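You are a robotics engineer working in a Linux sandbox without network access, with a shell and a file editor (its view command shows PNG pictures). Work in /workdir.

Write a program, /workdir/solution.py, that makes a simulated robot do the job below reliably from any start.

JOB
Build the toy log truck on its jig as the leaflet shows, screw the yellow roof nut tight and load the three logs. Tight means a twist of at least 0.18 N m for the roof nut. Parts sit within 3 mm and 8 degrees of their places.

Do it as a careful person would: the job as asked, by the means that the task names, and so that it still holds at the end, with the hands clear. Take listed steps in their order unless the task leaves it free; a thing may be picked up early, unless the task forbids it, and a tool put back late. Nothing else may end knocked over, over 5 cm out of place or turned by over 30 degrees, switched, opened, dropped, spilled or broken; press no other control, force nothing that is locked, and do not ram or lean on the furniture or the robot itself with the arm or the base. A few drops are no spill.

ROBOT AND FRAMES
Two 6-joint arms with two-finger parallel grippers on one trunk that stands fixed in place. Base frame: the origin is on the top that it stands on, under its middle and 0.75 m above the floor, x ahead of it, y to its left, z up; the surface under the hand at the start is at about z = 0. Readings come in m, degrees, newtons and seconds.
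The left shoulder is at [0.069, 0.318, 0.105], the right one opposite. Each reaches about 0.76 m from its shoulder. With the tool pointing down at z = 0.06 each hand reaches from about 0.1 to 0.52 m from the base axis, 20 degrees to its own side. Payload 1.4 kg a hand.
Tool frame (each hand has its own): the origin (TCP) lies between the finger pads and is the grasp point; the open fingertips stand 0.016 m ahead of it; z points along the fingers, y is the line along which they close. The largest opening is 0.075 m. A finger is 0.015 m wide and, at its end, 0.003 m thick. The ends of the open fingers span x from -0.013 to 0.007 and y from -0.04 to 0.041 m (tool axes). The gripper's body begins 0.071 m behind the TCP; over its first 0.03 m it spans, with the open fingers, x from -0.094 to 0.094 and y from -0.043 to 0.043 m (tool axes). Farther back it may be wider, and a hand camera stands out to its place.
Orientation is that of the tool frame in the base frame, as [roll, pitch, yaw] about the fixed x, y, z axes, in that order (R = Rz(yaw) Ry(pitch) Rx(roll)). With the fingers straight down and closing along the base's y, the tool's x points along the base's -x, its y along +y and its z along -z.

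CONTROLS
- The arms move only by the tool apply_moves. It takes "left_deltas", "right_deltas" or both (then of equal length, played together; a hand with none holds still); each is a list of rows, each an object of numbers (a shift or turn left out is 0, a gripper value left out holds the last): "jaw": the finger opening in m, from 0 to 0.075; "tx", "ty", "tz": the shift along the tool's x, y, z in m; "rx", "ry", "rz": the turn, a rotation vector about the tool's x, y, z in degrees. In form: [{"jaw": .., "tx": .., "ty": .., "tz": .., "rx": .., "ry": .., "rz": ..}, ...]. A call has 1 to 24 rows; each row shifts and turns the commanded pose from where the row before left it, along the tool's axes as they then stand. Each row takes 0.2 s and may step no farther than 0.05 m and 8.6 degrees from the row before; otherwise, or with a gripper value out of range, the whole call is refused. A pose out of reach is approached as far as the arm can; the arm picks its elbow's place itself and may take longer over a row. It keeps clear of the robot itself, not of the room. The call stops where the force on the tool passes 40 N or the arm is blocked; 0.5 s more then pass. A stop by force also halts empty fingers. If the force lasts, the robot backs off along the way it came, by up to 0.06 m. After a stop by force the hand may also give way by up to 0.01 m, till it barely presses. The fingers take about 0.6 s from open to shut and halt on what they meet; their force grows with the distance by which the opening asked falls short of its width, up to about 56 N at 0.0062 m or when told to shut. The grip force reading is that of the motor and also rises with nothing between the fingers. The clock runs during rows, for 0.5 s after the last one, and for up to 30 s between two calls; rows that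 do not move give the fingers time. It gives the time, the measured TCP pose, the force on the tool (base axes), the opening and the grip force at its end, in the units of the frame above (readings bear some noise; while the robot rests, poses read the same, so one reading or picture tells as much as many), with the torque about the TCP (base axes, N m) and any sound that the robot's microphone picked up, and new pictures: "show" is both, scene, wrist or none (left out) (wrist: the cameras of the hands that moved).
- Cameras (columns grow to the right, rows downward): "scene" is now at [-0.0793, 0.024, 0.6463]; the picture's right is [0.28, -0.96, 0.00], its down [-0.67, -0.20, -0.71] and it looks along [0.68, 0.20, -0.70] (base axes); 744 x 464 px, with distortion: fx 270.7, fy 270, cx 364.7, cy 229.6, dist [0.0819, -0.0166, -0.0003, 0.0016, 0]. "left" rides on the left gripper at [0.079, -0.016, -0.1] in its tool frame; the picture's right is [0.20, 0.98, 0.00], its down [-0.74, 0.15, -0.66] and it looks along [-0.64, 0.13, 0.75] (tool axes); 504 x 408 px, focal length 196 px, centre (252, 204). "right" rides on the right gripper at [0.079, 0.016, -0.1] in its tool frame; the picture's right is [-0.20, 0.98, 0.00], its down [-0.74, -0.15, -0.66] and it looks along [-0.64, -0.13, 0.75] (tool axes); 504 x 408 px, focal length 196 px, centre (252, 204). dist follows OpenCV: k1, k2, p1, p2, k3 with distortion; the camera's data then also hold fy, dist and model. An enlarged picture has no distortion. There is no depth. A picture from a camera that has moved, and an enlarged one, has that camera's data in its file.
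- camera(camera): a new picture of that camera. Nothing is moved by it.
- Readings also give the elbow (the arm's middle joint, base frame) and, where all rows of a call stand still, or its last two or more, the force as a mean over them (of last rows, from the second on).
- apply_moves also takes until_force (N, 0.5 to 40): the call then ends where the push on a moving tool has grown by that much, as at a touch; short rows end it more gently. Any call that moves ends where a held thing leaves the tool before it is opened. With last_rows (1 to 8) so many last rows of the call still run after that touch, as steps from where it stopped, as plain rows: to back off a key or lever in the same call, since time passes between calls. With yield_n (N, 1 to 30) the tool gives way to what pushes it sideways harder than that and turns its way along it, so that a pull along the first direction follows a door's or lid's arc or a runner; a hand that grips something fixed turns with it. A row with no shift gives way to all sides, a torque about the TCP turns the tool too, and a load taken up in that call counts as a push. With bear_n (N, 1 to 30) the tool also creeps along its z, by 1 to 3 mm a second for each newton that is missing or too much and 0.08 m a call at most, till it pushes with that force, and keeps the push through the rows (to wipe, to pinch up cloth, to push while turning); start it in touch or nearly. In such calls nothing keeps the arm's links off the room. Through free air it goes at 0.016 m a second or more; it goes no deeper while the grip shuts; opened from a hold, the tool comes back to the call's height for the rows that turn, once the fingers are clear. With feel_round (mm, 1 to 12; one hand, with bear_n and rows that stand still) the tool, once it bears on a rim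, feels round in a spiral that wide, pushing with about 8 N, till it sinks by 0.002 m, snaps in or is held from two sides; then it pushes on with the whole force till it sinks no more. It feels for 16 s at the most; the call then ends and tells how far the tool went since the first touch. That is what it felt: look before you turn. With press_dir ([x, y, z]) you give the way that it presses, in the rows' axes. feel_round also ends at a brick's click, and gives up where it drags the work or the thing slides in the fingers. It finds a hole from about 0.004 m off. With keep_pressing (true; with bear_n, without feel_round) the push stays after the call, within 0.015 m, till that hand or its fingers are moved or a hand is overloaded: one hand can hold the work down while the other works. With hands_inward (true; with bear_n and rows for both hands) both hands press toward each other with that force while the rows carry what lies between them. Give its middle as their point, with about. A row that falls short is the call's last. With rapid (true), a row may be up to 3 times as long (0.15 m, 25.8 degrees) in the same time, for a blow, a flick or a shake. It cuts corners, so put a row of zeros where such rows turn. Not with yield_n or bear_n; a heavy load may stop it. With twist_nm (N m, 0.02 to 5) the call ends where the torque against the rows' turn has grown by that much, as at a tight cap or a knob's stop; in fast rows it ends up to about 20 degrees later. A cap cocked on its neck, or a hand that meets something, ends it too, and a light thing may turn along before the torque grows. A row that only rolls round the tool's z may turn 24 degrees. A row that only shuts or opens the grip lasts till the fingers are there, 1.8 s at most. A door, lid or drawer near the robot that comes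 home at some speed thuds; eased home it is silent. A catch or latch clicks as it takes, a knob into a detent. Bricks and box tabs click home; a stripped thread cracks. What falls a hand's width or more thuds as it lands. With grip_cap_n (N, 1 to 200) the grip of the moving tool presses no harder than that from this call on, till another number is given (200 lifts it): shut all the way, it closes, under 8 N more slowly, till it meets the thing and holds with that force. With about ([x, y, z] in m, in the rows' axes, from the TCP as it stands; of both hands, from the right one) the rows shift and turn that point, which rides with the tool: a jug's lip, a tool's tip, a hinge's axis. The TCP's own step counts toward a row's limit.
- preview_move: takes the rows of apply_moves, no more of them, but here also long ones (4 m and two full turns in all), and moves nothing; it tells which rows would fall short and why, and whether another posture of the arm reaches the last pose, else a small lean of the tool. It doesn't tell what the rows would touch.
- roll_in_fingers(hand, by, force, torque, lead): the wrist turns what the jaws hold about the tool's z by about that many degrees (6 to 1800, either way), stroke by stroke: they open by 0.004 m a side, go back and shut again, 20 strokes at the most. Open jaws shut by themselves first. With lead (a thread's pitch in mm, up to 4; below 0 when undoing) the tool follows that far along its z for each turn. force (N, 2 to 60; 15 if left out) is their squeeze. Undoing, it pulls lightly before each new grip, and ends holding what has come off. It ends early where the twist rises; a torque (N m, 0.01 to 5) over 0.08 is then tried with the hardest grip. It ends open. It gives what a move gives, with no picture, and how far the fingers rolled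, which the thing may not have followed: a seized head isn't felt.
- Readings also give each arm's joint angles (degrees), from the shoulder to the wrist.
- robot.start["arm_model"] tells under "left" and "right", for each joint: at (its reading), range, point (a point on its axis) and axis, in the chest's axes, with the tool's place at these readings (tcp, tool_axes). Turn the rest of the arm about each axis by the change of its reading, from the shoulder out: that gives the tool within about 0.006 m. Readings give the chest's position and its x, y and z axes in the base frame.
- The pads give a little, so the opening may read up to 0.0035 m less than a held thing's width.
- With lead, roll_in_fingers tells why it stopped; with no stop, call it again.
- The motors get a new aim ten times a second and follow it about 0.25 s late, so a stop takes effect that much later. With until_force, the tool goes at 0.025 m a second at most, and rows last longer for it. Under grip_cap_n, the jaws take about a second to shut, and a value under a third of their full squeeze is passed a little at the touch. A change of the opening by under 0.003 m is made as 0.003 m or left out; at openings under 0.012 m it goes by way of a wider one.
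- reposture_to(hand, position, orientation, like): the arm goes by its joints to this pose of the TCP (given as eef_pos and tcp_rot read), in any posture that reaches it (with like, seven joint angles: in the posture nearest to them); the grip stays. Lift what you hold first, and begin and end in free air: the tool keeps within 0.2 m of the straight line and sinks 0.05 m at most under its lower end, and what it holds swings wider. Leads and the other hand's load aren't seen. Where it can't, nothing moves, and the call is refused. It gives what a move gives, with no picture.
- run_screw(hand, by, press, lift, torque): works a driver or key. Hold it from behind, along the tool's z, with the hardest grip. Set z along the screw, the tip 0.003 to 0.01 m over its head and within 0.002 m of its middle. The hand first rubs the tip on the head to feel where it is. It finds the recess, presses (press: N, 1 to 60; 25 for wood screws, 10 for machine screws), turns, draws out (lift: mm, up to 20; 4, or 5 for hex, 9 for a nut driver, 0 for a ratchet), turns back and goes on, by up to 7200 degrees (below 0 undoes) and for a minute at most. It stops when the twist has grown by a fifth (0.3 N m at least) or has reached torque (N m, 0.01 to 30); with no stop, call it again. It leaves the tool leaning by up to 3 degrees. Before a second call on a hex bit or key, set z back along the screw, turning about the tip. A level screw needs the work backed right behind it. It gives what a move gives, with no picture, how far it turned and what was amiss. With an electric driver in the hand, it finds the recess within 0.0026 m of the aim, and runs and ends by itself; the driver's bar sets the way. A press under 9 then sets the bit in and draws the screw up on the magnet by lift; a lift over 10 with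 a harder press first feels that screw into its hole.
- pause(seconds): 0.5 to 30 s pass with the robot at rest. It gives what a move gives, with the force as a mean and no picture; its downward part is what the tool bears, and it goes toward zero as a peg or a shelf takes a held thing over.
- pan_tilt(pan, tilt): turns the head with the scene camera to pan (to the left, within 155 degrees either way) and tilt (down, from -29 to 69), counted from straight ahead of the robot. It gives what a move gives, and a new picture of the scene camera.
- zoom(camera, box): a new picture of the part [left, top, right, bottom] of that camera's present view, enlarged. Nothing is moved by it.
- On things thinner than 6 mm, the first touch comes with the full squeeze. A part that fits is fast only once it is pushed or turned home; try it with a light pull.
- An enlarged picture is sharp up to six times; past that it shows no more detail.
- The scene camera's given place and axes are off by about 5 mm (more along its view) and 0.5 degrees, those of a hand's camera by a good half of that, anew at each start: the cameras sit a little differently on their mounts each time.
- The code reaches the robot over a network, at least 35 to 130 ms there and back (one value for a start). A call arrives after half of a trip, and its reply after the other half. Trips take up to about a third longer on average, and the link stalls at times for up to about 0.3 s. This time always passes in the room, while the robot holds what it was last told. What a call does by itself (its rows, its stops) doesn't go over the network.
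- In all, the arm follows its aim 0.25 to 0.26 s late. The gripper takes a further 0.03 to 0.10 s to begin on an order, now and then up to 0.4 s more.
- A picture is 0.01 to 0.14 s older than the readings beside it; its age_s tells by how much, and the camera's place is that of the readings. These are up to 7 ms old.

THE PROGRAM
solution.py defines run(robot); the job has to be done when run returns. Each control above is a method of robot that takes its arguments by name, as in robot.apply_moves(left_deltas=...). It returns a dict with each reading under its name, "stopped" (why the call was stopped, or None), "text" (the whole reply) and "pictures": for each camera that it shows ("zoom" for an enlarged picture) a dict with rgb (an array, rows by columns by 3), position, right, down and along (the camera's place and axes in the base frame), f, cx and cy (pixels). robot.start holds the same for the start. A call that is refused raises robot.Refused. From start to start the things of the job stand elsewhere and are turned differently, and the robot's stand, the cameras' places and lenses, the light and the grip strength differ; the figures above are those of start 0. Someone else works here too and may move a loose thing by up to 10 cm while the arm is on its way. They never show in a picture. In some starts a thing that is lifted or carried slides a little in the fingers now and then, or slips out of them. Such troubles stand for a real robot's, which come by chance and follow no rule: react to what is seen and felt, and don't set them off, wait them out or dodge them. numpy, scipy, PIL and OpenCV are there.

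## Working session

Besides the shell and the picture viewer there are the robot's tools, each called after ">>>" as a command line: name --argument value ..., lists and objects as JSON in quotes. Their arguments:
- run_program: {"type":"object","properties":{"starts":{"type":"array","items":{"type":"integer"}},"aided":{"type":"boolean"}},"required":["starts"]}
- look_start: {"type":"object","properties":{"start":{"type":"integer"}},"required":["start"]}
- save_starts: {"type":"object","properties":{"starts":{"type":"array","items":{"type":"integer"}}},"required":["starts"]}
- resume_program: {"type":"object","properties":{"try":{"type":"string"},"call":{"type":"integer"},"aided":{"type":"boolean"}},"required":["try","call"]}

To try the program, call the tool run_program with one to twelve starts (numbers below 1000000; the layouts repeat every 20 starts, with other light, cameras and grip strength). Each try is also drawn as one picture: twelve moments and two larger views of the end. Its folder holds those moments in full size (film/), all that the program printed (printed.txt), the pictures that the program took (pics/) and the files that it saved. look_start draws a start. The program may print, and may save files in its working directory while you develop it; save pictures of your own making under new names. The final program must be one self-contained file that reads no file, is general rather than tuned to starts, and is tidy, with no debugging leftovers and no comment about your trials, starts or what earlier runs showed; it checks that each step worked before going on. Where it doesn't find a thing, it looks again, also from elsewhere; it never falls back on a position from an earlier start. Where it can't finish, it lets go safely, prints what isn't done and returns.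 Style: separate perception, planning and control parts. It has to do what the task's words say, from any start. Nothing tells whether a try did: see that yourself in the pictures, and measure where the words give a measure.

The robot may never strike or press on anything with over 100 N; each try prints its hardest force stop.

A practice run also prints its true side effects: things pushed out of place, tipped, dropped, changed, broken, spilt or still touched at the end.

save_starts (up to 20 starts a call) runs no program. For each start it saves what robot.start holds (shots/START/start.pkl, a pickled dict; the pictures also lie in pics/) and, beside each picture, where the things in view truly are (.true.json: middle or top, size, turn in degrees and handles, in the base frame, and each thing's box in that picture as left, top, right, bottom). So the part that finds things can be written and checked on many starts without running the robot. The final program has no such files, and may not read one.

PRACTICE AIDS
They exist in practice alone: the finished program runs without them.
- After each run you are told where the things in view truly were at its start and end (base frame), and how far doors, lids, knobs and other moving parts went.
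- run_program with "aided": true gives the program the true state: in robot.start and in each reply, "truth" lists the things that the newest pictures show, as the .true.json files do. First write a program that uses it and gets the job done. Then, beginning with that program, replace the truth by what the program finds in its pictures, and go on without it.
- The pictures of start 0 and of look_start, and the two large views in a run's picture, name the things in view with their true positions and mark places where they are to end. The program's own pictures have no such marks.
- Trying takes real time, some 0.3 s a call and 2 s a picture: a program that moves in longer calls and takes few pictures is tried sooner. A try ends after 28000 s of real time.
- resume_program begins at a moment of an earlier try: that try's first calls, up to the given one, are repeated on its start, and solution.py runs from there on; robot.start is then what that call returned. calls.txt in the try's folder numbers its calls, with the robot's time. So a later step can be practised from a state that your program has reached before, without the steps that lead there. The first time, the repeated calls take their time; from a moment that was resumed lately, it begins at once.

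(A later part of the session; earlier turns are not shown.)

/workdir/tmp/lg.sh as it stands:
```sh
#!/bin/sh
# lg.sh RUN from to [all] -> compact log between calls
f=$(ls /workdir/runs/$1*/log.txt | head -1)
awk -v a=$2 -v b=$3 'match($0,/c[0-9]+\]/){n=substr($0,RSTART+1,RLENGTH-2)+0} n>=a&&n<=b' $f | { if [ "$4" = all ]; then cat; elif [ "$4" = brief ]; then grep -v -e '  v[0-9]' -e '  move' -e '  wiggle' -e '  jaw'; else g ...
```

>>> run_program --starts '[80,81,84,85,86,89,90,91,94,96,99,88]'

```text
start 80: the program ran to its end; ended at 1006 s after 925 calls; force stops 0; side effects: none; picture: runs/039_start80/film.png
truly, at the start (base frame, m): wheel set middle [0.262, 0.529, 0.035], turned -90.0 degrees; wheel set middle [0.262, 0.614, 0.035], turned -90.0 degrees; wheel set middle [0.262, 0.699, 0.035], turned -90.0 degrees; truck deck middle [0.377, 0.631, 0.019], turned -90.0 degrees; truck cab middle [0.482, 0.623, 0.043], turned 61.0 degrees; truck hood middle [0.449, 0.395, 0.025], turned 136.0 degrees; cab roof middle [0.472, 0.732, 0.019], turned -90.0 degrees; exhaust stack middle [0.44, 0.154, 0.033], turned -134.0 degrees; load stake middle [0.247, 0.08, 0.039], turned -90.0 degrees; load stake middle [0.297, 0.08, 0.039], turned -90.0 degrees; load stake middle [0.347, 0.08, 0.039], turned -90.0 degrees; load stake middle [0.397, 0.08, 0.039], turned -90.0 degrees; toy log middle [0.267, -0.032, 0.02], turned -148.0 degrees; toy log middle [0.337, -0.032, 0.02], turned -148.0 degrees; toy log middle [0.407, -0.032, 0.02], turned -147.0 degrees; truck chassis middle [0.342, 0.332, 0.08], turned -90.0 degrees
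truly, at the end (base frame, m): wheel set middle [0.346, 0.425, 0.036], turned -92.0 degrees; wheel set middle [0.344, 0.365, 0.036], turned -92.0 degrees; wheel set middle [0.339, 0.24, 0.036], turned 88.0 degrees; truck deck middle [0.343, 0.331, 0.051], turned -92.0 degrees; truck cab middle [0.341, 0.29, 0.091], turned -3.0 degrees; truck hood middle [0.339, 0.233, 0.073], turned -92.0 degrees; cab roof middle [0.341, 0.29, 0.118], turned 177.0 degrees; exhaust stack middle [0.34, 0.241, 0.097], turned 69.0 degrees; load stake middle [0.366, 0.352, 0.074], turned -2.0 degrees; load stake middle [0.32, 0.353, 0.074], turned -52.0 degrees; load stake middle [0.369, 0.436, 0.074], turned -23.0 degrees; load stake middle [0.322, 0.437, 0.074], turned -30.0 degrees; toy log middle [0.335, 0.395, 0.068], turned -2.0 degrees; toy log middle [0.345, 0.395, 0.083], turned 176.0 degrees; roof nut middle [0.342, 0.29, 0.137], turned -126.0 degrees; truck chassis middle [0.343, 0.332, 0.08], turned -92.0 degrees
c214 hood: the hood lies otherwise than it seemed
The truck is built, its roof nut is tight and the logs are loaded.
cpu 207s wall 2063s calls 925 pics 502

start 81: the program ran to its end; ended at 1129 s after 1012 calls; force stops 0; side effects: none; picture: runs/039_start81/film.png
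truly, at the start (base frame, m): wheel set middle [0.262, 0.529, 0.035], turned -90.0 degrees; wheel set middle [0.262, 0.614, 0.035], turned -90.0 degrees; wheel set middle [0.262, 0.699, 0.035], turned -90.0 degrees; truck deck middle [0.37, 0.661, 0.019], turned 87.0 degrees; truck cab middle [0.441, 0.37, 0.043], turned -1.0 degrees; truck hood middle [0.486, 0.44, 0.025], turned -5.0 degrees; cab roof middle [0.492, 0.645, 0.019], turned -11.0 degrees; exhaust stack middle [0.462, 0.129, 0.033], turned 177.0 degrees; load stake middle [0.247, 0.08, 0.039], turned -90.0 degrees; load stake middle [0.297, 0.08, 0.039], turned -90.0 degrees; load stake middle [0.347, 0.08, 0.039], turned -90.0 degrees; load stake middle [0.397, 0.08, 0.039], turned -90.0 degrees; toy log middle [0.267, -0.032, 0.02], turned -151.0 degrees; toy log middle [0.337, -0.032, 0.02], turned -150.0 degrees; toy log middle [0.407, -0.032, 0.02], turned -148.0 degrees; roof nut middle [0.271, 0.184, 0.022], turned -90.0 degrees
truly, at the end (base frame, m): wheel set middle [0.347, 0.425, 0.036], turned -92.0 degrees; wheel set middle [0.344, 0.365, 0.036], turned -92.0 degrees; wheel set middle [0.34, 0.24, 0.036], turned 88.0 degrees; truck deck middle [0.344, 0.331, 0.051], turned -92.0 degrees; truck cab middle [0.341, 0.291, 0.091], turned -87.0 degrees; truck hood middle [0.339, 0.232, 0.073], turned -90.0 degrees; cab roof middle [0.341, 0.291, 0.118], turned -87.0 degrees; exhaust stack middle [0.339, 0.24, 0.097], turned 122.0 degrees; load stake middle [0.368, 0.351, 0.074], turned -1.0 degrees; load stake middle [0.322, 0.353, 0.074], turned -46.0 degrees; load stake middle [0.371, 0.435, 0.074], turned -36.0 degrees; load stake middle [0.325, 0.437, 0.074], turned -27.0 degrees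; toy log middle [0.337, 0.394, 0.068], turned -2.0 degrees; toy log middle [0.347, 0.393, 0.083], turned -178.0 degrees; roof nut middle [0.342, 0.29, 0.137], turned -13.0 degrees; truck chassis middle [0.343, 0.332, 0.08], turned -92.0 degrees
The truck is built, its roof nut is tight and the logs are loaded.
cpu 229s wall 2280s calls 1012 pics 546

start 84: the program ran to its end; ended at 1109 s after 953 calls; force stops 0; side effects: none; picture: runs/039_start84/film.png
truly, at the start (base frame, m): wheel set middle [0.262, 0.529, 0.035], turned -90.0 degrees; wheel set middle [0.262, 0.614, 0.035], turned -90.0 degrees; wheel set middle [0.262, 0.699, 0.035], turned -90.0 degrees; truck deck middle [0.377, 0.631, 0.019], turned -90.0 degrees; truck cab middle [0.423, 0.441, 0.043], turned -114.0 degrees; truck hood middle [0.472, 0.631, 0.025], turned -90.0 degrees; cab roof middle [0.486, 0.716, 0.019], turned 95.0 degrees; exhaust stack middle [0.453, -0.052, 0.033], turned 109.0 degrees; load stake middle [0.247, 0.08, 0.039], turned -90.0 degrees; load stake middle [0.297, 0.08, 0.039], turned -90.0 degrees; load stake middle [0.347, 0.08, 0.039], turned -90.0 degrees; load stake middle [0.397, 0.08, 0.039], turned -90.0 degrees; toy log middle [0.267, -0.032, 0.02], turned -152.0 degrees; toy log middle [0.337, -0.032, 0.02], turned -151.0 degrees; toy log middle [0.407, -0.032, 0.02], turned -150.0 degrees; roof nut middle [0.236, 0.3, 0.022], turned 167.0 degrees
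truly, at the end (base frame, m): wheel set middle [0.347, 0.425, 0.036], turned -92.0 degrees; wheel set middle [0.344, 0.365, 0.036], turned -93.0 degrees; wheel set middle [0.34, 0.24, 0.036], turned 88.0 degrees; truck deck middle [0.344, 0.331, 0.051], turned -92.0 degrees; truck cab middle [0.341, 0.29, 0.091], turned -95.0 degrees; truck hood middle [0.34, 0.232, 0.073], turned -92.0 degrees; cab roof middle [0.341, 0.29, 0.118], turned 84.0 degrees; exhaust stack middle [0.34, 0.24, 0.097], turned 145.0 degrees; load stake middle [0.368, 0.351, 0.074], turned -53.0 degrees; load stake middle [0.321, 0.353, 0.074], turned -57.0 degrees; load stake middle [0.371, 0.435, 0.074], turned -27.0 degrees; load stake middle [0.324, 0.437, 0.074], turned -33.0 degrees; toy log middle [0.336, 0.394, 0.068], turned -2.0 degrees; toy log middle [0.346, 0.394, 0.083], turned -2.0 degrees; roof nut middle [0.342, 0.29, 0.137], turned 98.0 degrees; truck chassis middle [0.343, 0.332, 0.08], turned -92.0 degrees
c260 cab: the cab lies otherwise than it seemed
The truck is built, its roof nut is tight and the logs are loaded.
cpu 217s wall 2177s calls 953 pics 500

start 85: the program ran to its end; ended at 1070 s after 921 calls; force stops 0; side effects: none; picture: runs/039_start85/film.png
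truly, at the start (base frame, m): wheel set middle [0.262, 0.529, 0.035], turned -90.0 degrees; wheel set middle [0.262, 0.614, 0.035], turned -90.0 degrees; wheel set middle [0.262, 0.699, 0.035], turned -90.0 degrees; truck deck middle [0.377, 0.631, 0.019], turned -90.0 degrees; truck cab middle [0.493, 0.369, 0.043], turned 12.0 degrees; truck hood middle [0.491, 0.614, 0.025], turned 81.0 degrees; cab roof middle [0.472, 0.732, 0.019], turned -90.0 degrees; exhaust stack middle [0.514, 0.281, 0.033], turned 117.0 degrees; load stake middle [0.247, 0.08, 0.039], turned -90.0 degrees; load stake middle [0.297, 0.08, 0.039], turned -90.0 degrees; load stake middle [0.347, 0.08, 0.039], turned -90.0 degrees; load stake middle [0.397, 0.08, 0.039], turned -90.0 degrees; toy log middle [0.267, -0.032, 0.02], turned -157.0 degrees; toy log middle [0.337, -0.032, 0.02], turned -157.0 degrees; toy log middle [0.407, -0.032, 0.02], turned -156.0 degrees; roof nut middle [0.279, 0.451, 0.022], turned 78.0 degrees
truly, at the end (base frame, m): wheel set middle [0.348, 0.425, 0.036], turned -92.0 degrees; wheel set middle [0.346, 0.365, 0.036], turned -92.0 degrees; wheel set middle [0.34, 0.24, 0.036], turned 88.0 degrees; truck deck middle [0.344, 0.331, 0.051], turned -92.0 degrees; truck cab middle [0.342, 0.29, 0.091], turned -3.0 degrees; truck hood middle [0.339, 0.232, 0.073], turned -91.0 degrees; cab roof middle [0.342, 0.29, 0.118], turned 177.0 degrees; exhaust stack middle [0.339, 0.24, 0.097], turned 40.0 degrees; load stake middle [0.368, 0.351, 0.074], turned -49.0 degrees; load stake middle [0.322, 0.353, 0.074], turned -53.0 degrees; load stake middle [0.371, 0.435, 0.074], turned -25.0 degrees; load stake middle [0.325, 0.437, 0.074], turned -26.0 degrees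; toy log middle [0.337, 0.394, 0.068], turned -2.0 degrees; toy log middle [0.347, 0.394, 0.083], turned 177.0 degrees; roof nut middle [0.342, 0.29, 0.137], turned -93.0 degrees; truck chassis middle [0.343, 0.332, 0.08], turned -92.0 degrees
The truck is built, its roof nut is tight and the logs are loaded.
cpu 219s wall 2169s calls 921 pics 486

start 86: the program ran to its end; ended at 1110 s after 982 calls; force stops 0; side effects: none; picture: runs/039_start86/film.png
truly, at the start (base frame, m): wheel set middle [0.262, 0.529, 0.035], turned -90.0 degrees; wheel set middle [0.262, 0.614, 0.035], turned -90.0 degrees; wheel set middle [0.262, 0.699, 0.035], turned -90.0 degrees; truck deck middle [0.377, 0.631, 0.019], turned -90.0 degrees; truck cab middle [0.46, 0.345, 0.043], turned -111.0 degrees; truck hood middle [0.472, 0.631, 0.025], turned -90.0 degrees; cab roof middle [0.472, 0.732, 0.019], turned -90.0 degrees; exhaust stack middle [0.448, -0.049, 0.033], turned 25.0 degrees; load stake middle [0.247, 0.08, 0.039], turned -90.0 degrees; load stake middle [0.297, 0.08, 0.039], turned -90.0 degrees; load stake middle [0.347, 0.08, 0.039], turned -90.0 degrees; load stake middle [0.397, 0.08, 0.039], turned -90.0 degrees; toy log middle [0.267, -0.032, 0.02], turned -160.0 degrees; toy log middle [0.337, -0.032, 0.02], turned -160.0 degrees; toy log middle [0.407, -0.032, 0.02], turned -159.0 degrees; roof nut middle [0.19, -0.028, 0.022], turned 110.0 degrees
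truly, at the end (base frame, m): wheel set middle [0.345, 0.425, 0.036], turned -92.0 degrees; wheel set middle [0.343, 0.365, 0.036], turned -92.0 degrees; wheel set middle [0.34, 0.24, 0.036], turned 88.0 degrees; truck deck middle [0.343, 0.331, 0.051], turned -92.0 degrees; truck cab middle [0.341, 0.29, 0.091], turned -93.0 degrees; truck hood middle [0.34, 0.232, 0.073], turned -91.0 degrees; cab roof middle [0.341, 0.29, 0.118], turned 177.0 degrees; exhaust stack middle [0.34, 0.24, 0.097], turned 62.0 degrees; load stake middle [0.366, 0.351, 0.074], turned -10.0 degrees; load stake middle [0.319, 0.352, 0.074], turned -49.0 degrees; load stake middle [0.369, 0.435, 0.074], turned -31.0 degrees; load stake middle [0.322, 0.436, 0.074], turned -35.0 degrees; toy log middle [0.334, 0.394, 0.068], turned -2.0 degrees; toy log middle [0.344, 0.394, 0.083], turned 0.0 degrees; roof nut middle [0.342, 0.29, 0.137], turned 149.0 degrees; truck chassis middle [0.343, 0.332, 0.08], turned -92.0 degrees
The truck is built, its roof nut is tight and the logs are loaded.
cpu 222s wall 2184s calls 982 pics 522

start 89: the program ran to its end; ended at 1273 s after 1168 calls; force stops 0; side effects: none; picture: runs/039_start89/film.png
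truly, at the start (base frame, m): wheel set middle [0.262, 0.529, 0.035], turned -90.0 degrees; wheel set middle [0.262, 0.614, 0.035], turned -90.0 degrees; wheel set middle [0.262, 0.699, 0.035], turned -90.0 degrees; truck deck middle [0.377, 0.631, 0.019], turned -90.0 degrees; truck cab middle [0.451, 0.337, 0.043], turned 78.0 degrees; truck hood middle [0.472, 0.631, 0.025], turned -90.0 degrees; cab roof middle [0.475, 0.748, 0.019], turned -172.0 degrees; exhaust stack middle [0.468, 0.273, 0.033], turned -108.0 degrees; load stake middle [0.247, 0.08, 0.039], turned -90.0 degrees; load stake middle [0.297, 0.08, 0.039], turned -90.0 degrees; load stake middle [0.347, 0.08, 0.039], turned -90.0 degrees; load stake middle [0.397, 0.08, 0.039], turned -90.0 degrees; toy log middle [0.267, -0.032, 0.02], turned -158.0 degrees; toy log middle [0.337, -0.032, 0.02], turned -158.0 degrees; toy log middle [0.407, -0.032, 0.02], turned -157.0 degrees; roof nut middle [0.222, 0.026, 0.022], turned 23.0 degrees
truly, at the end (base frame, m): wheel set middle [0.347, 0.425, 0.036], turned -92.0 degrees; wheel set middle [0.344, 0.365, 0.036], turned -92.0 degrees; wheel set middle [0.34, 0.24, 0.036], turned 88.0 degrees; truck deck middle [0.344, 0.331, 0.051], turned -92.0 degrees; truck cab middle [0.342, 0.29, 0.091], turned -1.0 degrees; truck hood middle [0.339, 0.232, 0.073], turned -90.0 degrees; cab roof middle [0.342, 0.29, 0.118], turned 180.0 degrees; exhaust stack middle [0.339, 0.24, 0.097], turned -135.0 degrees; load stake middle [0.367, 0.351, 0.074], turned -39.0 degrees; load stake middle [0.321, 0.353, 0.074], turned -37.0 degrees; load stake middle [0.371, 0.435, 0.074], turned -24.0 degrees; load stake middle [0.324, 0.436, 0.074], turned -56.0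 degrees; toy log middle [0.336, 0.393, 0.068], turned -2.0 degrees; toy log middle [0.346, 0.393, 0.083], turned 179.0 degrees; roof nut middle [0.342, 0.29, 0.137], turned 106.0 degrees; truck chassis middle [0.343, 0.332, 0.08], turned -92.0 degrees
c261 hood: the fingers met something on their way to the hood
c335 hood: the hood does not go in
c392 hood: the hood does not go in
The truck is built, its roof nut is tight and the logs are loaded.
cpu 264s wall 2569s calls 1168 pics 622

start 90: the program ran to its end; ended at 1027 s after 928 calls; force stops 0; side effects: none; picture: runs/039_start90/film.png
truly, at the start (base frame, m): wheel set middle [0.262, 0.529, 0.035], turned -90.0 degrees; wheel set middle [0.262, 0.614, 0.035], turned -90.0 degrees; wheel set middle [0.262, 0.699, 0.035], turned -90.0 degrees; truck deck middle [0.377, 0.631, 0.019], turned -90.0 degrees; truck cab middle [0.492, 0.503, 0.043], turned -108.0 degrees; truck hood middle [0.472, 0.631, 0.025], turned -90.0 degrees; cab roof middle [0.472, 0.732, 0.019], turned -90.0 degrees; exhaust stack middle [0.501, 0.308, 0.033], turned -134.0 degrees; load stake middle [0.247, 0.08, 0.039], turned -90.0 degrees; load stake middle [0.297, 0.08, 0.039], turned -90.0 degrees; load stake middle [0.347, 0.08, 0.039], turned -90.0 degrees; load stake middle [0.397, 0.08, 0.039], turned -90.0 degrees; toy log middle [0.267, -0.032, 0.02], turned -157.0 degrees; toy log middle [0.337, -0.032, 0.02], turned -157.0 degrees; toy log middle [0.407, -0.032, 0.02], turned -156.0 degrees; roof nut middle [0.24, 0.317, 0.022], turned -40.0 degrees
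truly, at the end (base frame, m): wheel set middle [0.347, 0.425, 0.036], turned -92.0 degrees; wheel set middle [0.345, 0.365, 0.036], turned -92.0 degrees; wheel set middle [0.341, 0.24, 0.036], turned 88.0 degrees; truck deck middle [0.343, 0.331, 0.051], turned -92.0 degrees; truck cab middle [0.341, 0.29, 0.091], turned 177.0 degrees; truck hood middle [0.339, 0.232, 0.073], turned -91.0 degrees; cab roof middle [0.341, 0.29, 0.118], turned 177.0 degrees; exhaust stack middle [0.339, 0.24, 0.097], turned 60.0 degrees; load stake middle [0.367, 0.351, 0.074], turned -38.0 degrees; load stake middle [0.32, 0.353, 0.074], turned -53.0 degrees; load stake middle [0.369, 0.436, 0.074], turned -28.0 degrees; load stake middle [0.323, 0.437, 0.074], turned -36.0 degrees; toy log middle [0.335, 0.395, 0.068], turned -2.0 degrees; toy log middle [0.345, 0.394, 0.083], turned 0.0 degrees; roof nut middle [0.342, 0.29, 0.137], turned -105.0 degrees; truck chassis middle [0.343, 0.332, 0.08], turned -92.0 degrees
c230 hood: the arm was stopped (stopped in row 3 (left hand): the held thing left the tool; the commanded pose is now the measured one)
The truck is built, its roof nut is tight and the logs are loaded.
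cpu 206s wall 2010s calls 928 pics 489

start 91: the program ran to its end; ended at 1233 s after 1069 calls; force stops 0; side effects: none; picture: runs/039_start91/film.png
truly, at the start (base frame, m): wheel set middle [0.262, 0.529, 0.035], turned -90.0 degrees; wheel set middle [0.262, 0.614, 0.035], turned -90.0 degrees; wheel set middle [0.262, 0.699, 0.035], turned -90.0 degrees; truck deck middle [0.377, 0.631, 0.019], turned -90.0 degrees; truck cab middle [0.489, 0.546, 0.043], turned -32.0 degrees; truck hood middle [0.484, 0.447, 0.025], turned -178.0 degrees; cab roof middle [0.48, 0.656, 0.019], turned -35.0 degrees; exhaust stack middle [0.494, 0.025, 0.033], turned -28.0 degrees; load stake middle [0.247, 0.08, 0.039], turned -90.0 degrees; load stake middle [0.297, 0.08, 0.039], turned -90.0 degrees; load stake middle [0.347, 0.08, 0.039], turned -90.0 degrees; load stake middle [0.397, 0.08, 0.039], turned -90.0 degrees; toy log middle [0.267, -0.032, 0.02], turned -157.0 degrees; toy log middle [0.337, -0.032, 0.02], turned -157.0 degrees; toy log middle [0.407, -0.032, 0.02], turned -156.0 degrees; roof nut middle [0.324, -0.129, 0.022], turned -113.0 degrees
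truly, at the end (base frame, m): wheel set middle [0.345, 0.425, 0.036], turned -92.0 degrees; wheel set middle [0.344, 0.365, 0.036], turned -92.0 degrees; wheel set middle [0.34, 0.24, 0.036], turned 88.0 degrees; truck deck middle [0.342, 0.331, 0.051], turned -92.0 degrees; truck cab middle [0.341, 0.29, 0.091], turned -92.0 degrees; truck hood middle [0.339, 0.233, 0.073], turned -91.0 degrees; cab roof middle [0.341, 0.29, 0.118], turned -92.0 degrees; exhaust stack middle [0.339, 0.241, 0.097], turned 13.0 degrees; load stake middle [0.367, 0.352, 0.074], turned -37.0 degrees; load stake middle [0.32, 0.353, 0.074], turned -40.0 degrees; load stake middle [0.369, 0.435, 0.074], turned -78.0 degrees; load stake middle [0.322, 0.437, 0.074], turned 55.0 degrees; toy log middle [0.334, 0.395, 0.068], turned -2.0 degrees; toy log middle [0.344, 0.395, 0.083], turned -2.0 degrees; roof nut middle [0.342, 0.29, 0.137], turned -49.0 degrees; truck chassis middle [0.343, 0.332, 0.08], turned -92.0 degrees
c1018 log 3: the log slid in the fingers
The truck is built, its roof nut is tight and the logs are loaded.
cpu 230s wall 2355s calls 1069 pics 551

start 94: the program ran to its end; ended at 1157 s after 1037 calls; force stops 0; side effects: none; picture: runs/039_start94/film.png
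truly, at the start (base frame, m): wheel set middle [0.262, 0.529, 0.035], turned -90.0 degrees; wheel set middle [0.262, 0.614, 0.035], turned -90.0 degrees; wheel set middle [0.262, 0.699, 0.035], turned -90.0 degrees; truck deck middle [0.377, 0.631, 0.019], turned -90.0 degrees; truck cab middle [0.483, 0.522, 0.043], turned 158.0 degrees; truck hood middle [0.472, 0.631, 0.025], turned -90.0 degrees; cab roof middle [0.483, 0.713, 0.019], turned -52.0 degrees; exhaust stack middle [0.356, 0.143, 0.033], turned -69.0 degrees; load stake middle [0.247, 0.08, 0.039], turned -90.0 degrees; load stake middle [0.297, 0.08, 0.039], turned -90.0 degrees; load stake middle [0.347, 0.08, 0.039], turned -90.0 degrees; load stake middle [0.397, 0.08, 0.039], turned -90.0 degrees; toy log middle [0.267, -0.032, 0.02], turned -155.0 degrees; toy log middle [0.337, -0.032, 0.02], turned -155.0 degrees; toy log middle [0.407, -0.032, 0.02], turned -154.0 degrees; roof nut middle [0.254, 0.227, 0.022], turned -69.0 degrees
truly, at the end (base frame, m): wheel set middle [0.342, 0.426, 0.036], turned -90.0 degrees; wheel set middle [0.342, 0.366, 0.036], turned -91.0 degrees; wheel set middle [0.341, 0.241, 0.036], turned 90.0 degrees; truck deck middle [0.341, 0.332, 0.051], turned -90.0 degrees; truck cab middle [0.341, 0.291, 0.091], turned 89.0 degrees; truck hood middle [0.341, 0.233, 0.073], turned -91.0 degrees; cab roof middle [0.341, 0.291, 0.118], turned -91.0 degrees; exhaust stack middle [0.342, 0.24, 0.097], turned -37.0 degrees; load stake middle [0.365, 0.353, 0.074], turned -41.0 degrees; load stake middle [0.318, 0.353, 0.074], turned -52.0 degrees; load stake middle [0.365, 0.437, 0.074], turned -33.0 degrees; load stake middle [0.318, 0.437, 0.074], turned -32.0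 degrees; toy log middle [0.331, 0.395, 0.068], turned 0.0 degrees; toy log middle [0.342, 0.395, 0.083], turned 0.0 degrees; roof nut middle [0.341, 0.291, 0.137], turned -9.0 degrees; truck chassis middle [0.342, 0.333, 0.08], turned -91.0 degrees
c298 cab: the cab slid in the fingers
The truck is built, its roof nut is tight and the logs are loaded.
cpu 234s wall 2306s calls 1037 pics 571

start 96: the program ran to its end; ended at 1146 s after 1033 calls; force stops 0; side effects: none; picture: runs/039_start96/film.png
truly, at the start (base frame, m): wheel set middle [0.262, 0.529, 0.035], turned -90.0 degrees; wheel set middle [0.262, 0.614, 0.035], turned -90.0 degrees; wheel set middle [0.262, 0.699, 0.035], turned -90.0 degrees; truck deck middle [0.377, 0.631, 0.019], turned -90.0 degrees; truck cab middle [0.457, 0.464, 0.043], turned 79.0 degrees; truck hood middle [0.468, 0.569, 0.025], turned -128.0 degrees; cab roof middle [0.455, 0.728, 0.019], turned 176.0 degrees; exhaust stack middle [0.436, 0.223, 0.033], turned -162.0 degrees; load stake middle [0.247, 0.08, 0.039], turned -90.0 degrees; load stake middle [0.297, 0.08, 0.039], turned -90.0 degrees; load stake middle [0.347, 0.08, 0.039], turned -90.0 degrees; load stake middle [0.397, 0.08, 0.039], turned -90.0 degrees; toy log middle [0.267, -0.032, 0.02], turned -150.0 degrees; toy log middle [0.337, -0.032, 0.02], turned -150.0 degrees; toy log middle [0.407, -0.032, 0.02], turned -148.0 degrees; roof nut middle [0.164, -0.042, 0.017], turned -78.0 degrees
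truly, at the end (base frame, m): wheel set middle [0.346, 0.425, 0.036], turned -92.0 degrees; wheel set middle [0.344, 0.365, 0.036], turned -92.0 degrees; wheel set middle [0.34, 0.24, 0.036], turned 88.0 degrees; truck deck middle [0.343, 0.331, 0.051], turned -92.0 degrees; truck cab middle [0.342, 0.29, 0.091], turned -2.0 degrees; truck hood middle [0.34, 0.232, 0.073], turned -93.0 degrees; cab roof middle [0.342, 0.29, 0.118], turned 88.0 degrees; exhaust stack middle [0.34, 0.24, 0.097], turned -19.0 degrees; load stake middle [0.368, 0.351, 0.074], turned -45.0 degrees; load stake middle [0.32, 0.353, 0.074], turned -55.0 degrees; load stake middle [0.371, 0.435, 0.074], turned 13.0 degrees; load stake middle [0.323, 0.437, 0.074], turned -92.0 degrees; toy log middle [0.335, 0.394, 0.068], turned -2.0 degrees; toy log middle [0.346, 0.395, 0.083], turned -2.0 degrees; roof nut middle [0.342, 0.29, 0.137], turned -50.0 degrees; truck chassis middle [0.343, 0.332, 0.08], turned -92.0 degrees
c602 exhaust stack: the exhaust stack does not sit in its place
The truck is built, its roof nut is tight and the logs are loaded.
cpu 240s wall 2246s calls 1033 pics 526

start 99: the program ran to its end; ended at 1064 s after 1007 calls; force stops 0; side effects: none; picture: runs/039_start99/film.png
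truly, at the start (base frame, m): wheel set middle [0.262, 0.529, 0.035], turned -90.0 degrees; wheel set middle [0.262, 0.614, 0.035], turned -90.0 degrees; wheel set middle [0.262, 0.699, 0.035], turned -90.0 degrees; truck deck middle [0.377, 0.631, 0.019], turned -90.0 degrees; truck cab middle [0.488, 0.611, 0.043], turned -23.0 degrees; truck hood middle [0.481, 0.338, 0.025], turned -172.0 degrees; cab roof middle [0.471, 0.709, 0.019], turned -20.0 degrees; exhaust stack middle [0.442, 0.046, 0.033], turned -90.0 degrees; load stake middle [0.247, 0.08, 0.039], turned -90.0 degrees; load stake middle [0.297, 0.08, 0.039], turned -90.0 degrees; load stake middle [0.347, 0.08, 0.039], turned -90.0 degrees; load stake middle [0.397, 0.08, 0.039], turned -90.0 degrees; toy log middle [0.267, -0.032, 0.02], turned -153.0 degrees; toy log middle [0.337, -0.032, 0.02], turned -153.0 degrees; toy log middle [0.407, -0.032, 0.02], turned -152.0 degrees; roof nut middle [0.258, 0.173, 0.022], turned 149.0 degrees
truly, at the end (base frame, m): wheel set middle [0.346, 0.425, 0.036], turned -92.0 degrees; wheel set middle [0.345, 0.365, 0.036], turned -92.0 degrees; wheel set middle [0.341, 0.24, 0.036], turned 88.0 degrees; truck deck middle [0.343, 0.331, 0.051], turned -92.0 degrees; truck cab middle [0.341, 0.29, 0.091], turned -93.0 degrees; truck hood middle [0.34, 0.232, 0.073], turned -92.0 degrees; cab roof middle [0.341, 0.289, 0.118], turned -93.0 degrees; exhaust stack middle [0.34, 0.24, 0.097], turned 89.0 degrees; load stake middle [0.367, 0.351, 0.074], turned -3.0 degrees; load stake middle [0.321, 0.352, 0.074], turned -54.0 degrees; load stake middle [0.37, 0.435, 0.074], turned -31.0 degrees; load stake middle [0.324, 0.436, 0.074], turned -23.0 degrees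; toy log middle [0.335, 0.392, 0.068], turned -2.0 degrees; toy log middle [0.345, 0.393, 0.083], turned 2.0 degrees; roof nut middle [0.342, 0.29, 0.137], turned 152.0 degrees; truck chassis middle [0.343, 0.332, 0.08], turned -92.0 degrees
The truck is built, its roof nut is tight and the logs are loaded.
cpu 225s wall 2117s calls 1007 pics 551

start 88: the program ran to its end; ended at 1043 s after 897 calls; force stops 0; side effects: none; picture: runs/039_start88/film.png
truly, at the start (base frame, m): wheel set middle [0.262, 0.529, 0.035], turned -90.0 degrees; wheel set middle [0.262, 0.614, 0.035], turned -90.0 degrees; wheel set middle [0.262, 0.699, 0.035], turned -90.0 degrees; truck deck middle [0.381, 0.714, 0.019], turned 97.0 degrees; truck cab middle [0.427, 0.503, 0.043], turned 157.0 degrees; truck hood middle [0.472, 0.631, 0.025], turned -90.0 degrees; cab roof middle [0.472, 0.732, 0.019], turned -90.0 degrees; exhaust stack middle [0.485, 0.053, 0.033], turned 94.0 degrees; load stake middle [0.247, 0.08, 0.039], turned -90.0 degrees; load stake middle [0.297, 0.08, 0.039], turned -90.0 degrees; load stake middle [0.347, 0.08, 0.039], turned -90.0 degrees; load stake middle [0.397, 0.08, 0.039], turned -90.0 degrees; toy log middle [0.267, -0.032, 0.02], turned -146.0 degrees; toy log middle [0.337, -0.032, 0.02], turned -146.0 degrees; toy log middle [0.407, -0.032, 0.02], turned -144.0 degrees; truck chassis middle [0.342, 0.332, 0.08], turned -90.0 degrees
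truly, at the end (base frame, m): wheel set middle [0.346, 0.425, 0.036], turned -92.0 degrees; wheel set middle [0.344, 0.365, 0.036], turned -92.0 degrees; wheel set middle [0.341, 0.24, 0.036], turned 88.0 degrees; truck deck middle [0.343, 0.331, 0.051], turned -92.0 degrees; truck cab middle [0.341, 0.29, 0.091], turned -3.0 degrees; truck hood middle [0.339, 0.233, 0.073], turned -91.0 degrees; cab roof middle [0.341, 0.29, 0.118], turned 177.0 degrees; exhaust stack middle [0.339, 0.241, 0.097], turned -88.0 degrees; load stake middle [0.368, 0.352, 0.074], turned -42.0 degrees; load stake middle [0.321, 0.353, 0.074], turned -45.0 degrees; load stake middle [0.37, 0.435, 0.074], turned -67.0 degrees; load stake middle [0.323, 0.437, 0.074], turned 53.0 degrees; toy log middle [0.335, 0.395, 0.068], turned -2.0 degrees; toy log middle [0.346, 0.394, 0.083], turned -3.0 degrees; roof nut middle [0.342, 0.29, 0.137], turned 177.0 degrees; truck chassis middle [0.343, 0.332, 0.08], turned -92.0 degrees
The truck is built, its roof nut is tight and the logs are loaded.
cpu 213s wall 2105s calls 897 pics 469
```

```bash
cd /workdir; cat > tmp/t_cab.py <<'E'
import sys,re,glob
for run in sys.argv[1:]:
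    f=glob.glob(f'/workdir/runs/{run}*/log.txt')[0]; on=False; print(run)
    for l in open(f):
        if '=====' in l: on='roof nut' in l
        if not on: continue
        c=re.search(r'c(\d+)\]',l)[1]
        if 'plan' in l: print(l.strip()[8:150])
        if m:=re.search(r'(wiggle|move) (\d+) \(\d+,\d+,(\d+)\) face (-?\d+) lean (\d+) miss \[([^\]]*)\] F \[([^\]]*)\] Mz (\S+)(.*)',l):
            if int(m[2])>3: print(f"\nc{c} {'CW ' if 'guarded' in m[9] else 'acw'} z{m[3]} f{m[4]} miss {','.join(m[6].split(', ')[:3])} Fz {m[7].split(', ')[2]} Mz {m[8]}{' S' if 'stopped' in m[9] else ''}",end=' ')
        if ' scene ' in l and (m:=re.search(r'cab (\S+)/',l)): print('cab',m[1],end=' ')
        if m:=re.search(r'  nut \[ *\S+ +\S+ +(\S+?) *\]',l): print(f'h{float(m[1])-101:.1f}',end=' ')
    print()
E
python tmp/t_cab.py 039_start81 039_start84 | cut -c1-140
```

```text
039_start81
c458] plan  (268,189,30) face -96 lean 0 -> (337,293,145) face -20 lean 0 direct w 29 cost 0.3

c460 acw z70 f-96 miss -0.5,1.1,0.3 Fz 2.2 Mz 0.03 
c472 acw z165 f-20 miss 0.1,-0.2,-1.6 Fz -2.0 Mz -0.02 cab 0.92 cab 0.91 cab 0.88 
c486 CW  z152 f-123 miss 0.7,-0.6,-1.2 Fz 2.5 Mz 0.03 cab 0.83 h6.9 
c491 acw z152 f87 miss -1.1,-1.9,-0.3 Fz 4.1 Mz -0.1 cab 0.91 h6.8 
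c497 CW  z151 f-124 miss 0.7,1.1,0.1 Fz 4.9 Mz 0.01 cab 0.88 h6.2 
c502 acw z151 f87 miss -1.5,-2.8,0.3 Fz 0.3 Mz -0.04 cab 0.89 h5.9 
c509 CW  z150 f-123 miss 0.1,0.3,0.4 Fz 1.4 Mz 0.03 cab 0.31 h5.8 
c514 acw z152 f87 miss -1.0,-1.7,-1.0 Fz 1.1 Mz 0.0 cab 0.29 h5.0 
c520 CW  z150 f-123 miss 0.8,-0.3,-0.8 Fz 1.5 Mz 0.03 cab 0.30 h4.7 
c525 acw z150 f87 miss -1.2,-0.9,-0.3 Fz 3.2 Mz 0.05 cab 0.30 h4.0 
c531 CW  z148 f-124 miss 0.8,-0.7,0.6 Fz 1.2 Mz 0.04 cab 0.28 h4.0 
c536 acw z149 f86 miss -1.4,-2.0,0.5 Fz 1.0 Mz -0.02 cab 0.29 h3.3 
c543 CW  z148 f-123 miss 0.4,0.3,-0.2 Fz 0.8 Mz 0.05 cab 0.29 h3.2 
c548 acw z148 f87 miss -0.7,-1.5,-0.2 Fz 1.5 Mz 0.01 cab 0.28 h2.5 
c554 CW  z147 f-123 miss 1.2,0.2,-0.5 Fz 0.7 Mz 0.06 cab 0.29 h2.5 
c559 acw z148 f88 miss -1.2,-1.4,-0.1 Fz 0.4 Mz -0.03 cab 0.31 h2.2 
c566 CW  z146 f-123 miss 0.0,-0.3,-0.1 Fz 1.9 Mz 0.08 cab 0.32 h2.0 
c571 acw z148 f87 miss -1.5,-3.8,-0.5 Fz 2.0 Mz -0.04 h1.1 
c579 CW  z144 f-123 miss 1.8,1.5,1.5 Fz 0.1 Mz 0.12 h0.8 
c584 acw z145 f87 miss -1.7,-1.0,1.0 Fz 3.4 Mz -0.04 h0.9 
c592 CW  z146 f-123 miss -0.9,-0.8,-0.9 Fz 0.4 Mz 0.05 h-0.2 
c597 acw z146 f87 miss -2.2,-2.6,-0.9 Fz 0.2 Mz -0.01 h0.0 
c604 CW  z146 f-79 miss 2.9,0.4,-1.8 Fz 0.8 Mz 0.04 S h-0.2 
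c608 acw z147 f71 miss 3.4,-0.8,-2.1 Fz 0.6 Mz -0.04 h-0.9 
c621 acw z178 f55 miss 0.3,-0.7,0.3 Fz -1.2 Mz 0.04 
039_start84
cab 0.88 c371] plan  (236,279,31) face 62 lean 10 -> (339,272,146) face -2 lean 10 direct w 29 cost 0.8

c373 acw z71 f62 miss -0.8,-0.2,0.5 Fz 1.1 Mz -0.02 
c386 acw z166 f-2 miss 1.5,-1.6,-1.7 Fz 1.2 Mz 0.0 cab 0.89 cab 0.90 cab 0.38 
c400 CW  z153 f-82 miss 0.7,-0.2,-0.3 Fz -4.1 Mz 0.1 cab 0.40 h6.4 
c404 acw z153 f65 miss 2.5,2.7,0.1 Fz -0.5 Mz -0.03 cab 0.37 h6.6 
c409 CW  z152 f-83 miss 0.7,-1.6,-0.6 Fz -0.2 Mz 0.04 cab 0.51 h6.1 
c413 acw z153 f66 miss 1.1,0.9,-0.4 Fz 1.9 Mz -0.07 cab 0.47 h6.2 
c418 CW  z152 f-83 miss 0.4,-0.4,-0.7 Fz 0.2 Mz 0.05 cab 0.47 h5.6 
c422 acw z152 f66 miss 0.8,-1.0,0.1 Fz 0.2 Mz -0.03 cab 0.47 h5.6 
c428 CW  z151 f-83 miss 0.1,0.5,-0.4 Fz -0.5 Mz 0.02 cab 0.50 h5.1 
c432 acw z152 f65 miss 2.9,0.3,-0.3 Fz -1.9 Mz -0.06 cab 0.48 h5.1 
c437 CW  z151 f-83 miss 0.8,-0.0,-1.1 Fz -0.8 Mz 0.04 cab 0.48 h4.6 
c441 acw z150 f66 miss 2.8,0.4,1.0 Fz -2.2 Mz -0.03 cab 0.47 h4.7 
c446 CW  z150 f-83 miss 0.5,-0.2,-0.7 Fz 1.6 Mz -0.02 cab 0.48 h4.2 
c450 acw z151 f66 miss 2.8,1.5,-0.3 Fz -2.0 Mz -0.01 cab 0.48 h4.2 
c456 CW  z150 f-83 miss 0.1,-0.5,-0.2 Fz 0.2 Mz 0.08 cab 0.49 h3.7 
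c460 acw z149 f66 miss 1.5,-1.3,0.6 Fz -1.6 Mz -0.05 cab 0.49 h3.8 
c465 CW  z149 f-87 miss -0.0,1.2,-0.1 Fz 4.0 Mz 0.08 cab 0.59 h3.2 
c469 acw z149 f63 miss 0.6,-0.6,-0.0 Fz 0.1 Mz -0.04 cab 0.55 h3.3 
c474 CW  z150 f-87 miss 0.2,1.0,-1.1 Fz -0.3 Mz 0.05 cab 0.60 h2.8 
c478 acw z150 f64 miss 1.3,0.5,-1.0 Fz 2.6 Mz 0.07 cab 0.56 h2.9 
c483 CW  z148 f-87 miss -0.0,0.7,-0.3 Fz 0.1 Mz 0.05 cab 0.62 h2.3 
c487 acw z148 f63 miss 1.2,-0.6,0.3 Fz -1.2 Mz 0.02 cab 0.56 h2.3 
c494 CW  z148 f-87 miss 0.3,1.5,-1.0 Fz -0.2 Mz 0.07 cab 0.63 h1.8 
c498 acw z148 f64 miss 0.5,0.1,-0.2 Fz -1.6 Mz -0.01 cab 0.57 h1.8 
c504 CW  z147 f-87 miss 0.5,0.3,-0.4 Fz 0.2 Mz 0.03 cab 0.64 h1.3 
c508 acw z148 f63 miss 1.5,0.7,-0.2 Fz -0.6 Mz -0.03 cab 0.62 h1.3 
c514 CW  z147 f-91 miss -0.0,0.6,-0.1 Fz -0.2 Mz 0.01 cab 0.65 h0.8 
c518 acw z146 f60 miss 2.8,0.8,0.9 Fz -2.3 Mz -0.01 cab 0.62 h0.8 
c524 CW  z146 f-91 miss -0.2,-0.2,-0.3 Fz 0.1 Mz 0.03 cab 0.65 h0.4 
c528 acw z147 f59 miss 0.8,1.2,-0.6 Fz -1.9 Mz -0.02 cab 0.62 h0.3 
c535 CW  z146 f-90 miss 0.0,0.4,-0.4 Fz 0.2 Mz 0.17 cab 0.65 h-0.2 
c539 acw z147 f60 miss -1.1,-0.2,-0.8 Fz -2.0 Mz -0.05 cab 0.62 h-0.3 
c544 CW  z147 f49 miss 2.4,7.4,-1.7 Fz -0.5 Mz -0.1 S cab 0.86 h0.0 
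c548 acw z143 f79 miss -4.3,-1.5,3.2 Fz 4.4 Mz -0.05 cab 0.92 h-0.0 
c561 acw z177 f63 miss -0.8,-1.4,2.0 Fz -0.6 Mz 0.0 cab 0.63 
```

```bash
cd /workdir; W=150 sh tmp/lg.sh 039_start89 245 440 brief | cut -c1-135 | head -90
```

```text
c246] seat h 0.0 lead 0.1 [0.4,0,-0.1,0.3,-0.1,0] in hand [0.2,0,-2.4,0.1,-0.3,0]
c252] CHECK True deck [0.5,-0.1,0,0,0,0]
c252] ===== hood cpu 98 wall 712
c253] examine scene True yaw -90
c253] plan (471,630,34) face 90 lean 24 -> (342,229,82) face 90 lean 24 direct w 46 cost 0.3
c257] JUMP [-3.3,-2.7,-5.1,-0.7,1.7,0]
c257] examine left True yaw -90
c261] MISHAP in take the fingers met something on their way to the hood
c261] RECOVER True
c263] ===== hood cpu 100 wall 725
c264] examine scene True yaw 90
c264] plan (467,625,31) face 91 lean 25 -> (342,237,84) face -90 lean 24 direct w 46 cost 0.8
c268] examine left True yaw 90
c282] taken [-2.6,-0.3,-3.7,0.1,0.3,0]
c287] JUMP [0,-1.6,-3.4,1.8,0.1,-0.2]
c287] seat h 24.0 lead 19.2 [2.1,1.3,19.2,-0.4,2.6,-0.1] in hand [-2.3,-0.3,-0.2,0.3,2.2,0.2]
c287] gate 0.014
c292] seat h 17.0 lead 15.7 [1.2,-0.2,15.7,-0.1,0.2,-0.2] in hand [-2.3,-0.2,-0.2,0.2,2.3,0.1]
c297] seat h 17.0 lead 15.9 [0.3,-0.4,15.9,-0.1,0.3,-0.2] in hand [-2.3,-0.2,-0.2,0.2,2.4,0.1]
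c301] seat h 7.0 lead 14.1 [0.1,0.4,14.1,1.0,-0.2,-0.1] in hand [-2.3,-0.2,-0.2,0.1,2.4,0.1]
c307] seat h 17.0 lead 18.6 [0,0.1,18.6,0.3,-0.1,-0.2] in hand [-2.3,-0.2,-0.2,0.1,2.5,0.1]
c311] seat h 7.0 lead 13.9 [1.4,0.9,13.9,1.0,-0.7,0] in hand [-2.3,-0.2,-0.2,0.1,2.5,0.1]
c316] seat h 17.0 lead 17.2 [-0.1,1.1,17.2,0.4,0.1,0.2] in hand [-2.3,-0.2,-0.2,0.1,2.6,0.1]
c320] seat h 7.0 lead 14.0 [0.7,-0.3,14.0,1.1,-0.3,0] in hand [-2.3,-0.2,-0.2,0,2.6,0]
c326] seat h 17.0 lead 16.6 [1.6,0.7,16.6,0,0,-0.5] in hand [-2.3,-0.1,-0.2,0,2.7,0]
c330] seat h 17.0 lead 16.7 [0.8,0.1,16.7,-0.2,0.1,-0.1] in hand [-2.3,-0.1,-0.2,0,2.7,0]
c334] seat h 7.0 lead 13.8 [-0.6,-0.1,13.8,1.3,-0.7,0.7] in hand [-2.3,-0.1,-0.2,0,2.7,0]
c335] MISHAP in pass_gate the hood does not go in
c335] RECOVER True
c337] ===== hood cpu 117 wall 887
c337] plan HELD (341,236,109) face -90 lean 24 -> (342,237,84) face -90 lean 24 direct w 46 cost 0.8
c341] seat h 24.0 lead 24.2 [0.7,0.2,24.2,0.2,-0.2,-0.1] in hand [-2.3,-0.1,-0.3,0,2.8,0]
c341] gate 0.014
c345] seat h 17.0 lead 17.5 [0.4,0.1,17.5,0,0.1,0] in hand [-2.3,-0.1,-0.3,0,2.8,0]
c349] seat h 7.0 lead 13.9 [0.9,1.3,13.9,1.0,-0.2,0.1] in hand [-2.3,-0.1,-0.2,-0.1,2.8,0]
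c354] seat h 17.0 lead 16.7 [0.9,0.3,16.7,0.3,0.1,-0.3] in hand [-2.3,-0.1,-0.2,-0.1,2.8,0]
c358] seat h 7.0 lead 13.9 [0.9,1.2,13.9,1.1,-0.2,0.1] in hand [-2.3,-0.1,-0.2,-0.1,2.9,0]
c364] seat h 17.0 lead 16.7 [2.4,-1.1,16.7,-0.1,0,-0.2] in hand [-2.3,-0.1,-0.2,-0.1,2.9,0]
c369] seat h 17.0 lead 17.1 [0.9,0.2,17.1,0.1,0.3,0.1] in hand [-2.3,-0.1,-0.2,-0.1,2.9,0]
c373] seat h 7.0 lead 13.7 [-0.6,-0.3,13.7,1.0,-0.5,0.1] in hand [-2.3,-0.1,-0.2,-0.1,2.9,0]
c379] seat h 17.0 lead 17.2 [0.7,0.7,17.2,0,0.1,0] in hand [-2.3,-0.1,-0.2,-0.1,2.9,0]
c383] seat h 17.0 lead 17.3 [0.7,0.7,17.3,0.1,0.1,0] in hand [-2.3,-0.1,-0.2,-0.1,2.9,0]
c387] seat h 17.0 lead 17.2 [0.7,0.7,17.2,0.1,0.1,0] in hand [-2.3,-0.1,-0.2,-0.1,2.9,0]
c391] seat h 7.0 lead 13.7 [-0.4,-0.5,13.7,1.0,-0.6,0.3] in hand [-2.3,-0.1,-0.2,-0.1,2.9,0]
c392] MISHAP in pass_gate the hood does not go in
c392] RECOVER 0
c396] JUMP [-0.2,-0.5,-3.7,-1.2,0.6,-0.7]
c408] forget hood [425. 561. 27.] False
c408] ===== hood cpu 133 wall 1034
c412] found hood [423. 560. 26.] [-0. 0. 1.]
c413] examine scene True yaw -149
c413] plan (423,560,35) face 31 lean 3 -> (342,232,83) face 90 lean 3 direct w 46 cost 0.3
c417] examine left True yaw -149
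c430] taken [0.7,-0.2,1.2,0.2,0,0.1]
c434] seat h 24.0 lead 23.3 [-4.5,0.9,23.3,-0.5,0.4,0.2] in hand [0.5,0,1.4,-0.2,-0.3,0]
c434] gate 0.014
c439] seat h 17.0 lead 16.3 [-0.2,-0.2,16.3,-0.2,-0.1,-0.3] in hand [0.5,0,1.5,-0.2,-0.3,-0.1]
```

```bash
cd /workdir; W=170 sh tmp/lg.sh 039_start81 497 516 all; W=170 sh tmp/lg.sh 039_start84 386 403 all
```

```text
c497] wiggle 27 (340,294,151) face -124 lean 0 miss [0.7,1.1,0.1,0.2,-0.2,-0.1] F [5.9,-0.9,4.9] g 
c498] v287 left f374 stake 0.76/129 d6.3,0.9; roof 0.83/119 d2.5,0.4; cab 0.83/106 d0.1,0.0; roof 0.80/72 d1.0,0.1
c499] v288 scene f2123 cab 0.88/197 d0.6,0.0; wheel 0.78/200 d0.2,0.1; deck 0.81/199 d0.1,0.0
c499] nut [ 42.04 -0.22 107.17]
c500] jaw 0.038 0.0386
c502] wiggle 27 (340,293,151) face 87 lean 0 miss [-1.5,-2.8,0.3,-0.2,0.1,-0.3] F [1.2,0.1,0.3] 
c503] v289 left f407 roof 0.82/133 d2.1,0.5; deck 0.78/89 d0.5,0.2; cab 0.87/84 d0.6,0.1; roof 0.89/77 d0.5,0.0
c504] v290 scene f2123 cab 0.89/196 d0.2,0.0; deck 0.82/249 d0.2,0.1; wheel 0.78/200 d0,0.0; roof 0.87/50 d0.2,0.0
c504] nut [ 42.14 -0.25 106.94]
c505] move 1 (340,290,152) face 86 lean 0 miss [-0.7,-0.7,-0.7,-0.2,0.1,-0.1] F [0.6,1.9,1.6] 
c506] move 1 (339,290,151) face 86 lean 0 miss [0.1,-0.2,0.6,-0.2,0.1,0] F [2.3,1.4,0.2] 
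c507] jaw 0 0.0288
c509] wiggle 27 (341,295,150) face -123 lean 0 miss [0.1,0.3,0.4,0.1,0,-0.4] F [2.4,-1.7,1.4] g 
c510] v291 left f376 stake 0.75/129 d5.7,0.8; roof 0.40/125 d1.9,0.2; cab 0.38/89 d2.5,0.2; roof 0.87/65 d3.0,0.4
c511] v292 scene f2123 cab 0.31/196 d0.1,0.0; wheel 0.77/201 d0.1,0.0; deck 0.90/196 d0.1,0.0
c511] nut [ 42.13 -0.25 106.77]
c512] jaw 0.038 0.0378
c514] wiggle 27 (340,291,152) face 87 lean 0 miss [-1.0,-1.7,-1.0,0,0,-0.2] F [2.1,-0.1,1.1] 
c515] v293 left f411 roof 0.40/87 d2.6,0.6; deck 0.80/86 d2.7,0.5; cab 0.53/84 d0.2,0.1; roof 0.81/77 d1.2,0.2
c516] v294 scene f2151 deck 0.92/249 d0.2,0.0; cab 0.29/196 d0.1,0.0; wheel 0.75/199 d0.1,0.0; roof 0.90/46 d0.1,0.0
c516] nut [ 42.21 -0.29 105.97]
c386] move 43 (337,273,166) face -2 lean 10 miss [1.5,-1.6,-1.7,-0.3,0.4,-0.7] F [-0.4,0.4,1.2] 
c389] v217 left f196 deck 0.87/170 d1.1,0.1; stake 0.77/133 d1.0,0.2; wheel 0.57/103 d0.2,0.0; roof 0.94/27 d0.8,0.1
c389] v218 left f685 roof 0.86/168 d0.2,0.2; roof 0.86/91 d0.7,0.1; deck 0.96/48 d0.1,0.0; hood 0.76/35 d0,0.0
c389] v219 scene f1847 deck 0.92/229 d0,0.0; wheel 0.68/206 d0,0.0; cab 0.89/199 d0.2,0.1; roof 0.80/40 d0.3,0.3
c389] seat h 18.0 lead 20.2 [-2.7,-1.2,20.2,0.2,0.5,0] in hand [-0.3,0.1,-0.1,-0.1,0,0]
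c390] move 1 (339,271,157) face -3 lean 10 miss [-0.4,0.6,0.3,-0.1,0,0.2] F [2.0,-0.1,1.2] 
c393] v220 left f196 deck 0.87/180 d0.3,0.1; stake 0.75/137 d0.8,0.1; wheel 0.61/110 d0.1,0.0; roof 0.92/27 d1.0,0.1
c393] v221 left f685 roof 0.84/188 d0.1,0.1; roof 0.85/91 d1.0,0.2; deck 0.96/45 d0.1,0.0; hood 0.78/46 d0.1,0.0
c393] v222 scene f1822 deck 0.89/229 d0,0.0; cab 0.90/204 d0.2,0.0; wheel 0.66/206 d0,0.0; roof 0.85/40 d0.2,0.2
c393] seat h 11.0 lead 11.0 [0.7,0.2,11.0,-0.2,0.2,0] in hand [-0.2,0.1,-0.2,-0.2,0.1,0]
c394] move 1 (340,271,154) face -3 lean 10 miss [-0.9,0.4,1.2,0,-0.1,0.2] F [-1.5,-0.4,-2.2] g 
c395] move 1 (339,272,153) face -2 lean 10 miss [-0.5,-0.4,-1.0,0,0.1,0.1] F [1.8,0.2,0.9] g 
c396] move 1 (339,272,153) face -2 lean 10 miss [-0.4,0,-3.2,0,0.1,0.1] F [0.8,-0.4,2.5] g 
c399] v223 left f196 deck 0.87/181 d0.7,0.2; stake 0.76/138 d0.6,0.1; wheel 0.45/107 d0.6,0.2; roof 0.88/27 d1.1,0.1
c399] v224 left f687 roof 0.34/193 d0.3,0.2; roof 0.85/90 d1.0,0.1; hood 0.72/48 d0.2,0.1; deck 0.88/43 d0.2,0.1
c399] v225 scene f1824 deck 0.84/234 d0.8,0.1; cab 0.38/205 d0.1,0.0; wheel 0.42/202 d0.4,0.1; roof 0.82/40 d0.3,0.1
c399] seat h 8.0 lead 7.4 [0,-0.8,7.4,0.2,0.2,0] in hand [-0.1,0.1,-0.3,-0.3,0.2,0.1]
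c400] wiggle 10 (344,276,153) face -82 lean 10 miss [0.7,-0.2,-0.3,0.1,-0.4,-0.4] F [-5.3,2.6,-4.1] Mz 0.1 g 
c401] v226 left f385 cab 0.75/149 d2.0,2.5; stake 0.53/147 d2.7,0.6; roof 0.65/128 d0.5,0.5; roof 0.88/53 d0.9,0.1
c402] v227 scene f1847 deck 0.87/257 d0.4,0.3; wheel 0.32/243 d0.4,0.1; cab 0.40/194 d0.2,0.0; roof 0.88/25 d0.3,0.0
c402] nut [ 41.96 0.01 107.41]
c403] jaw 0.038 0.038
```

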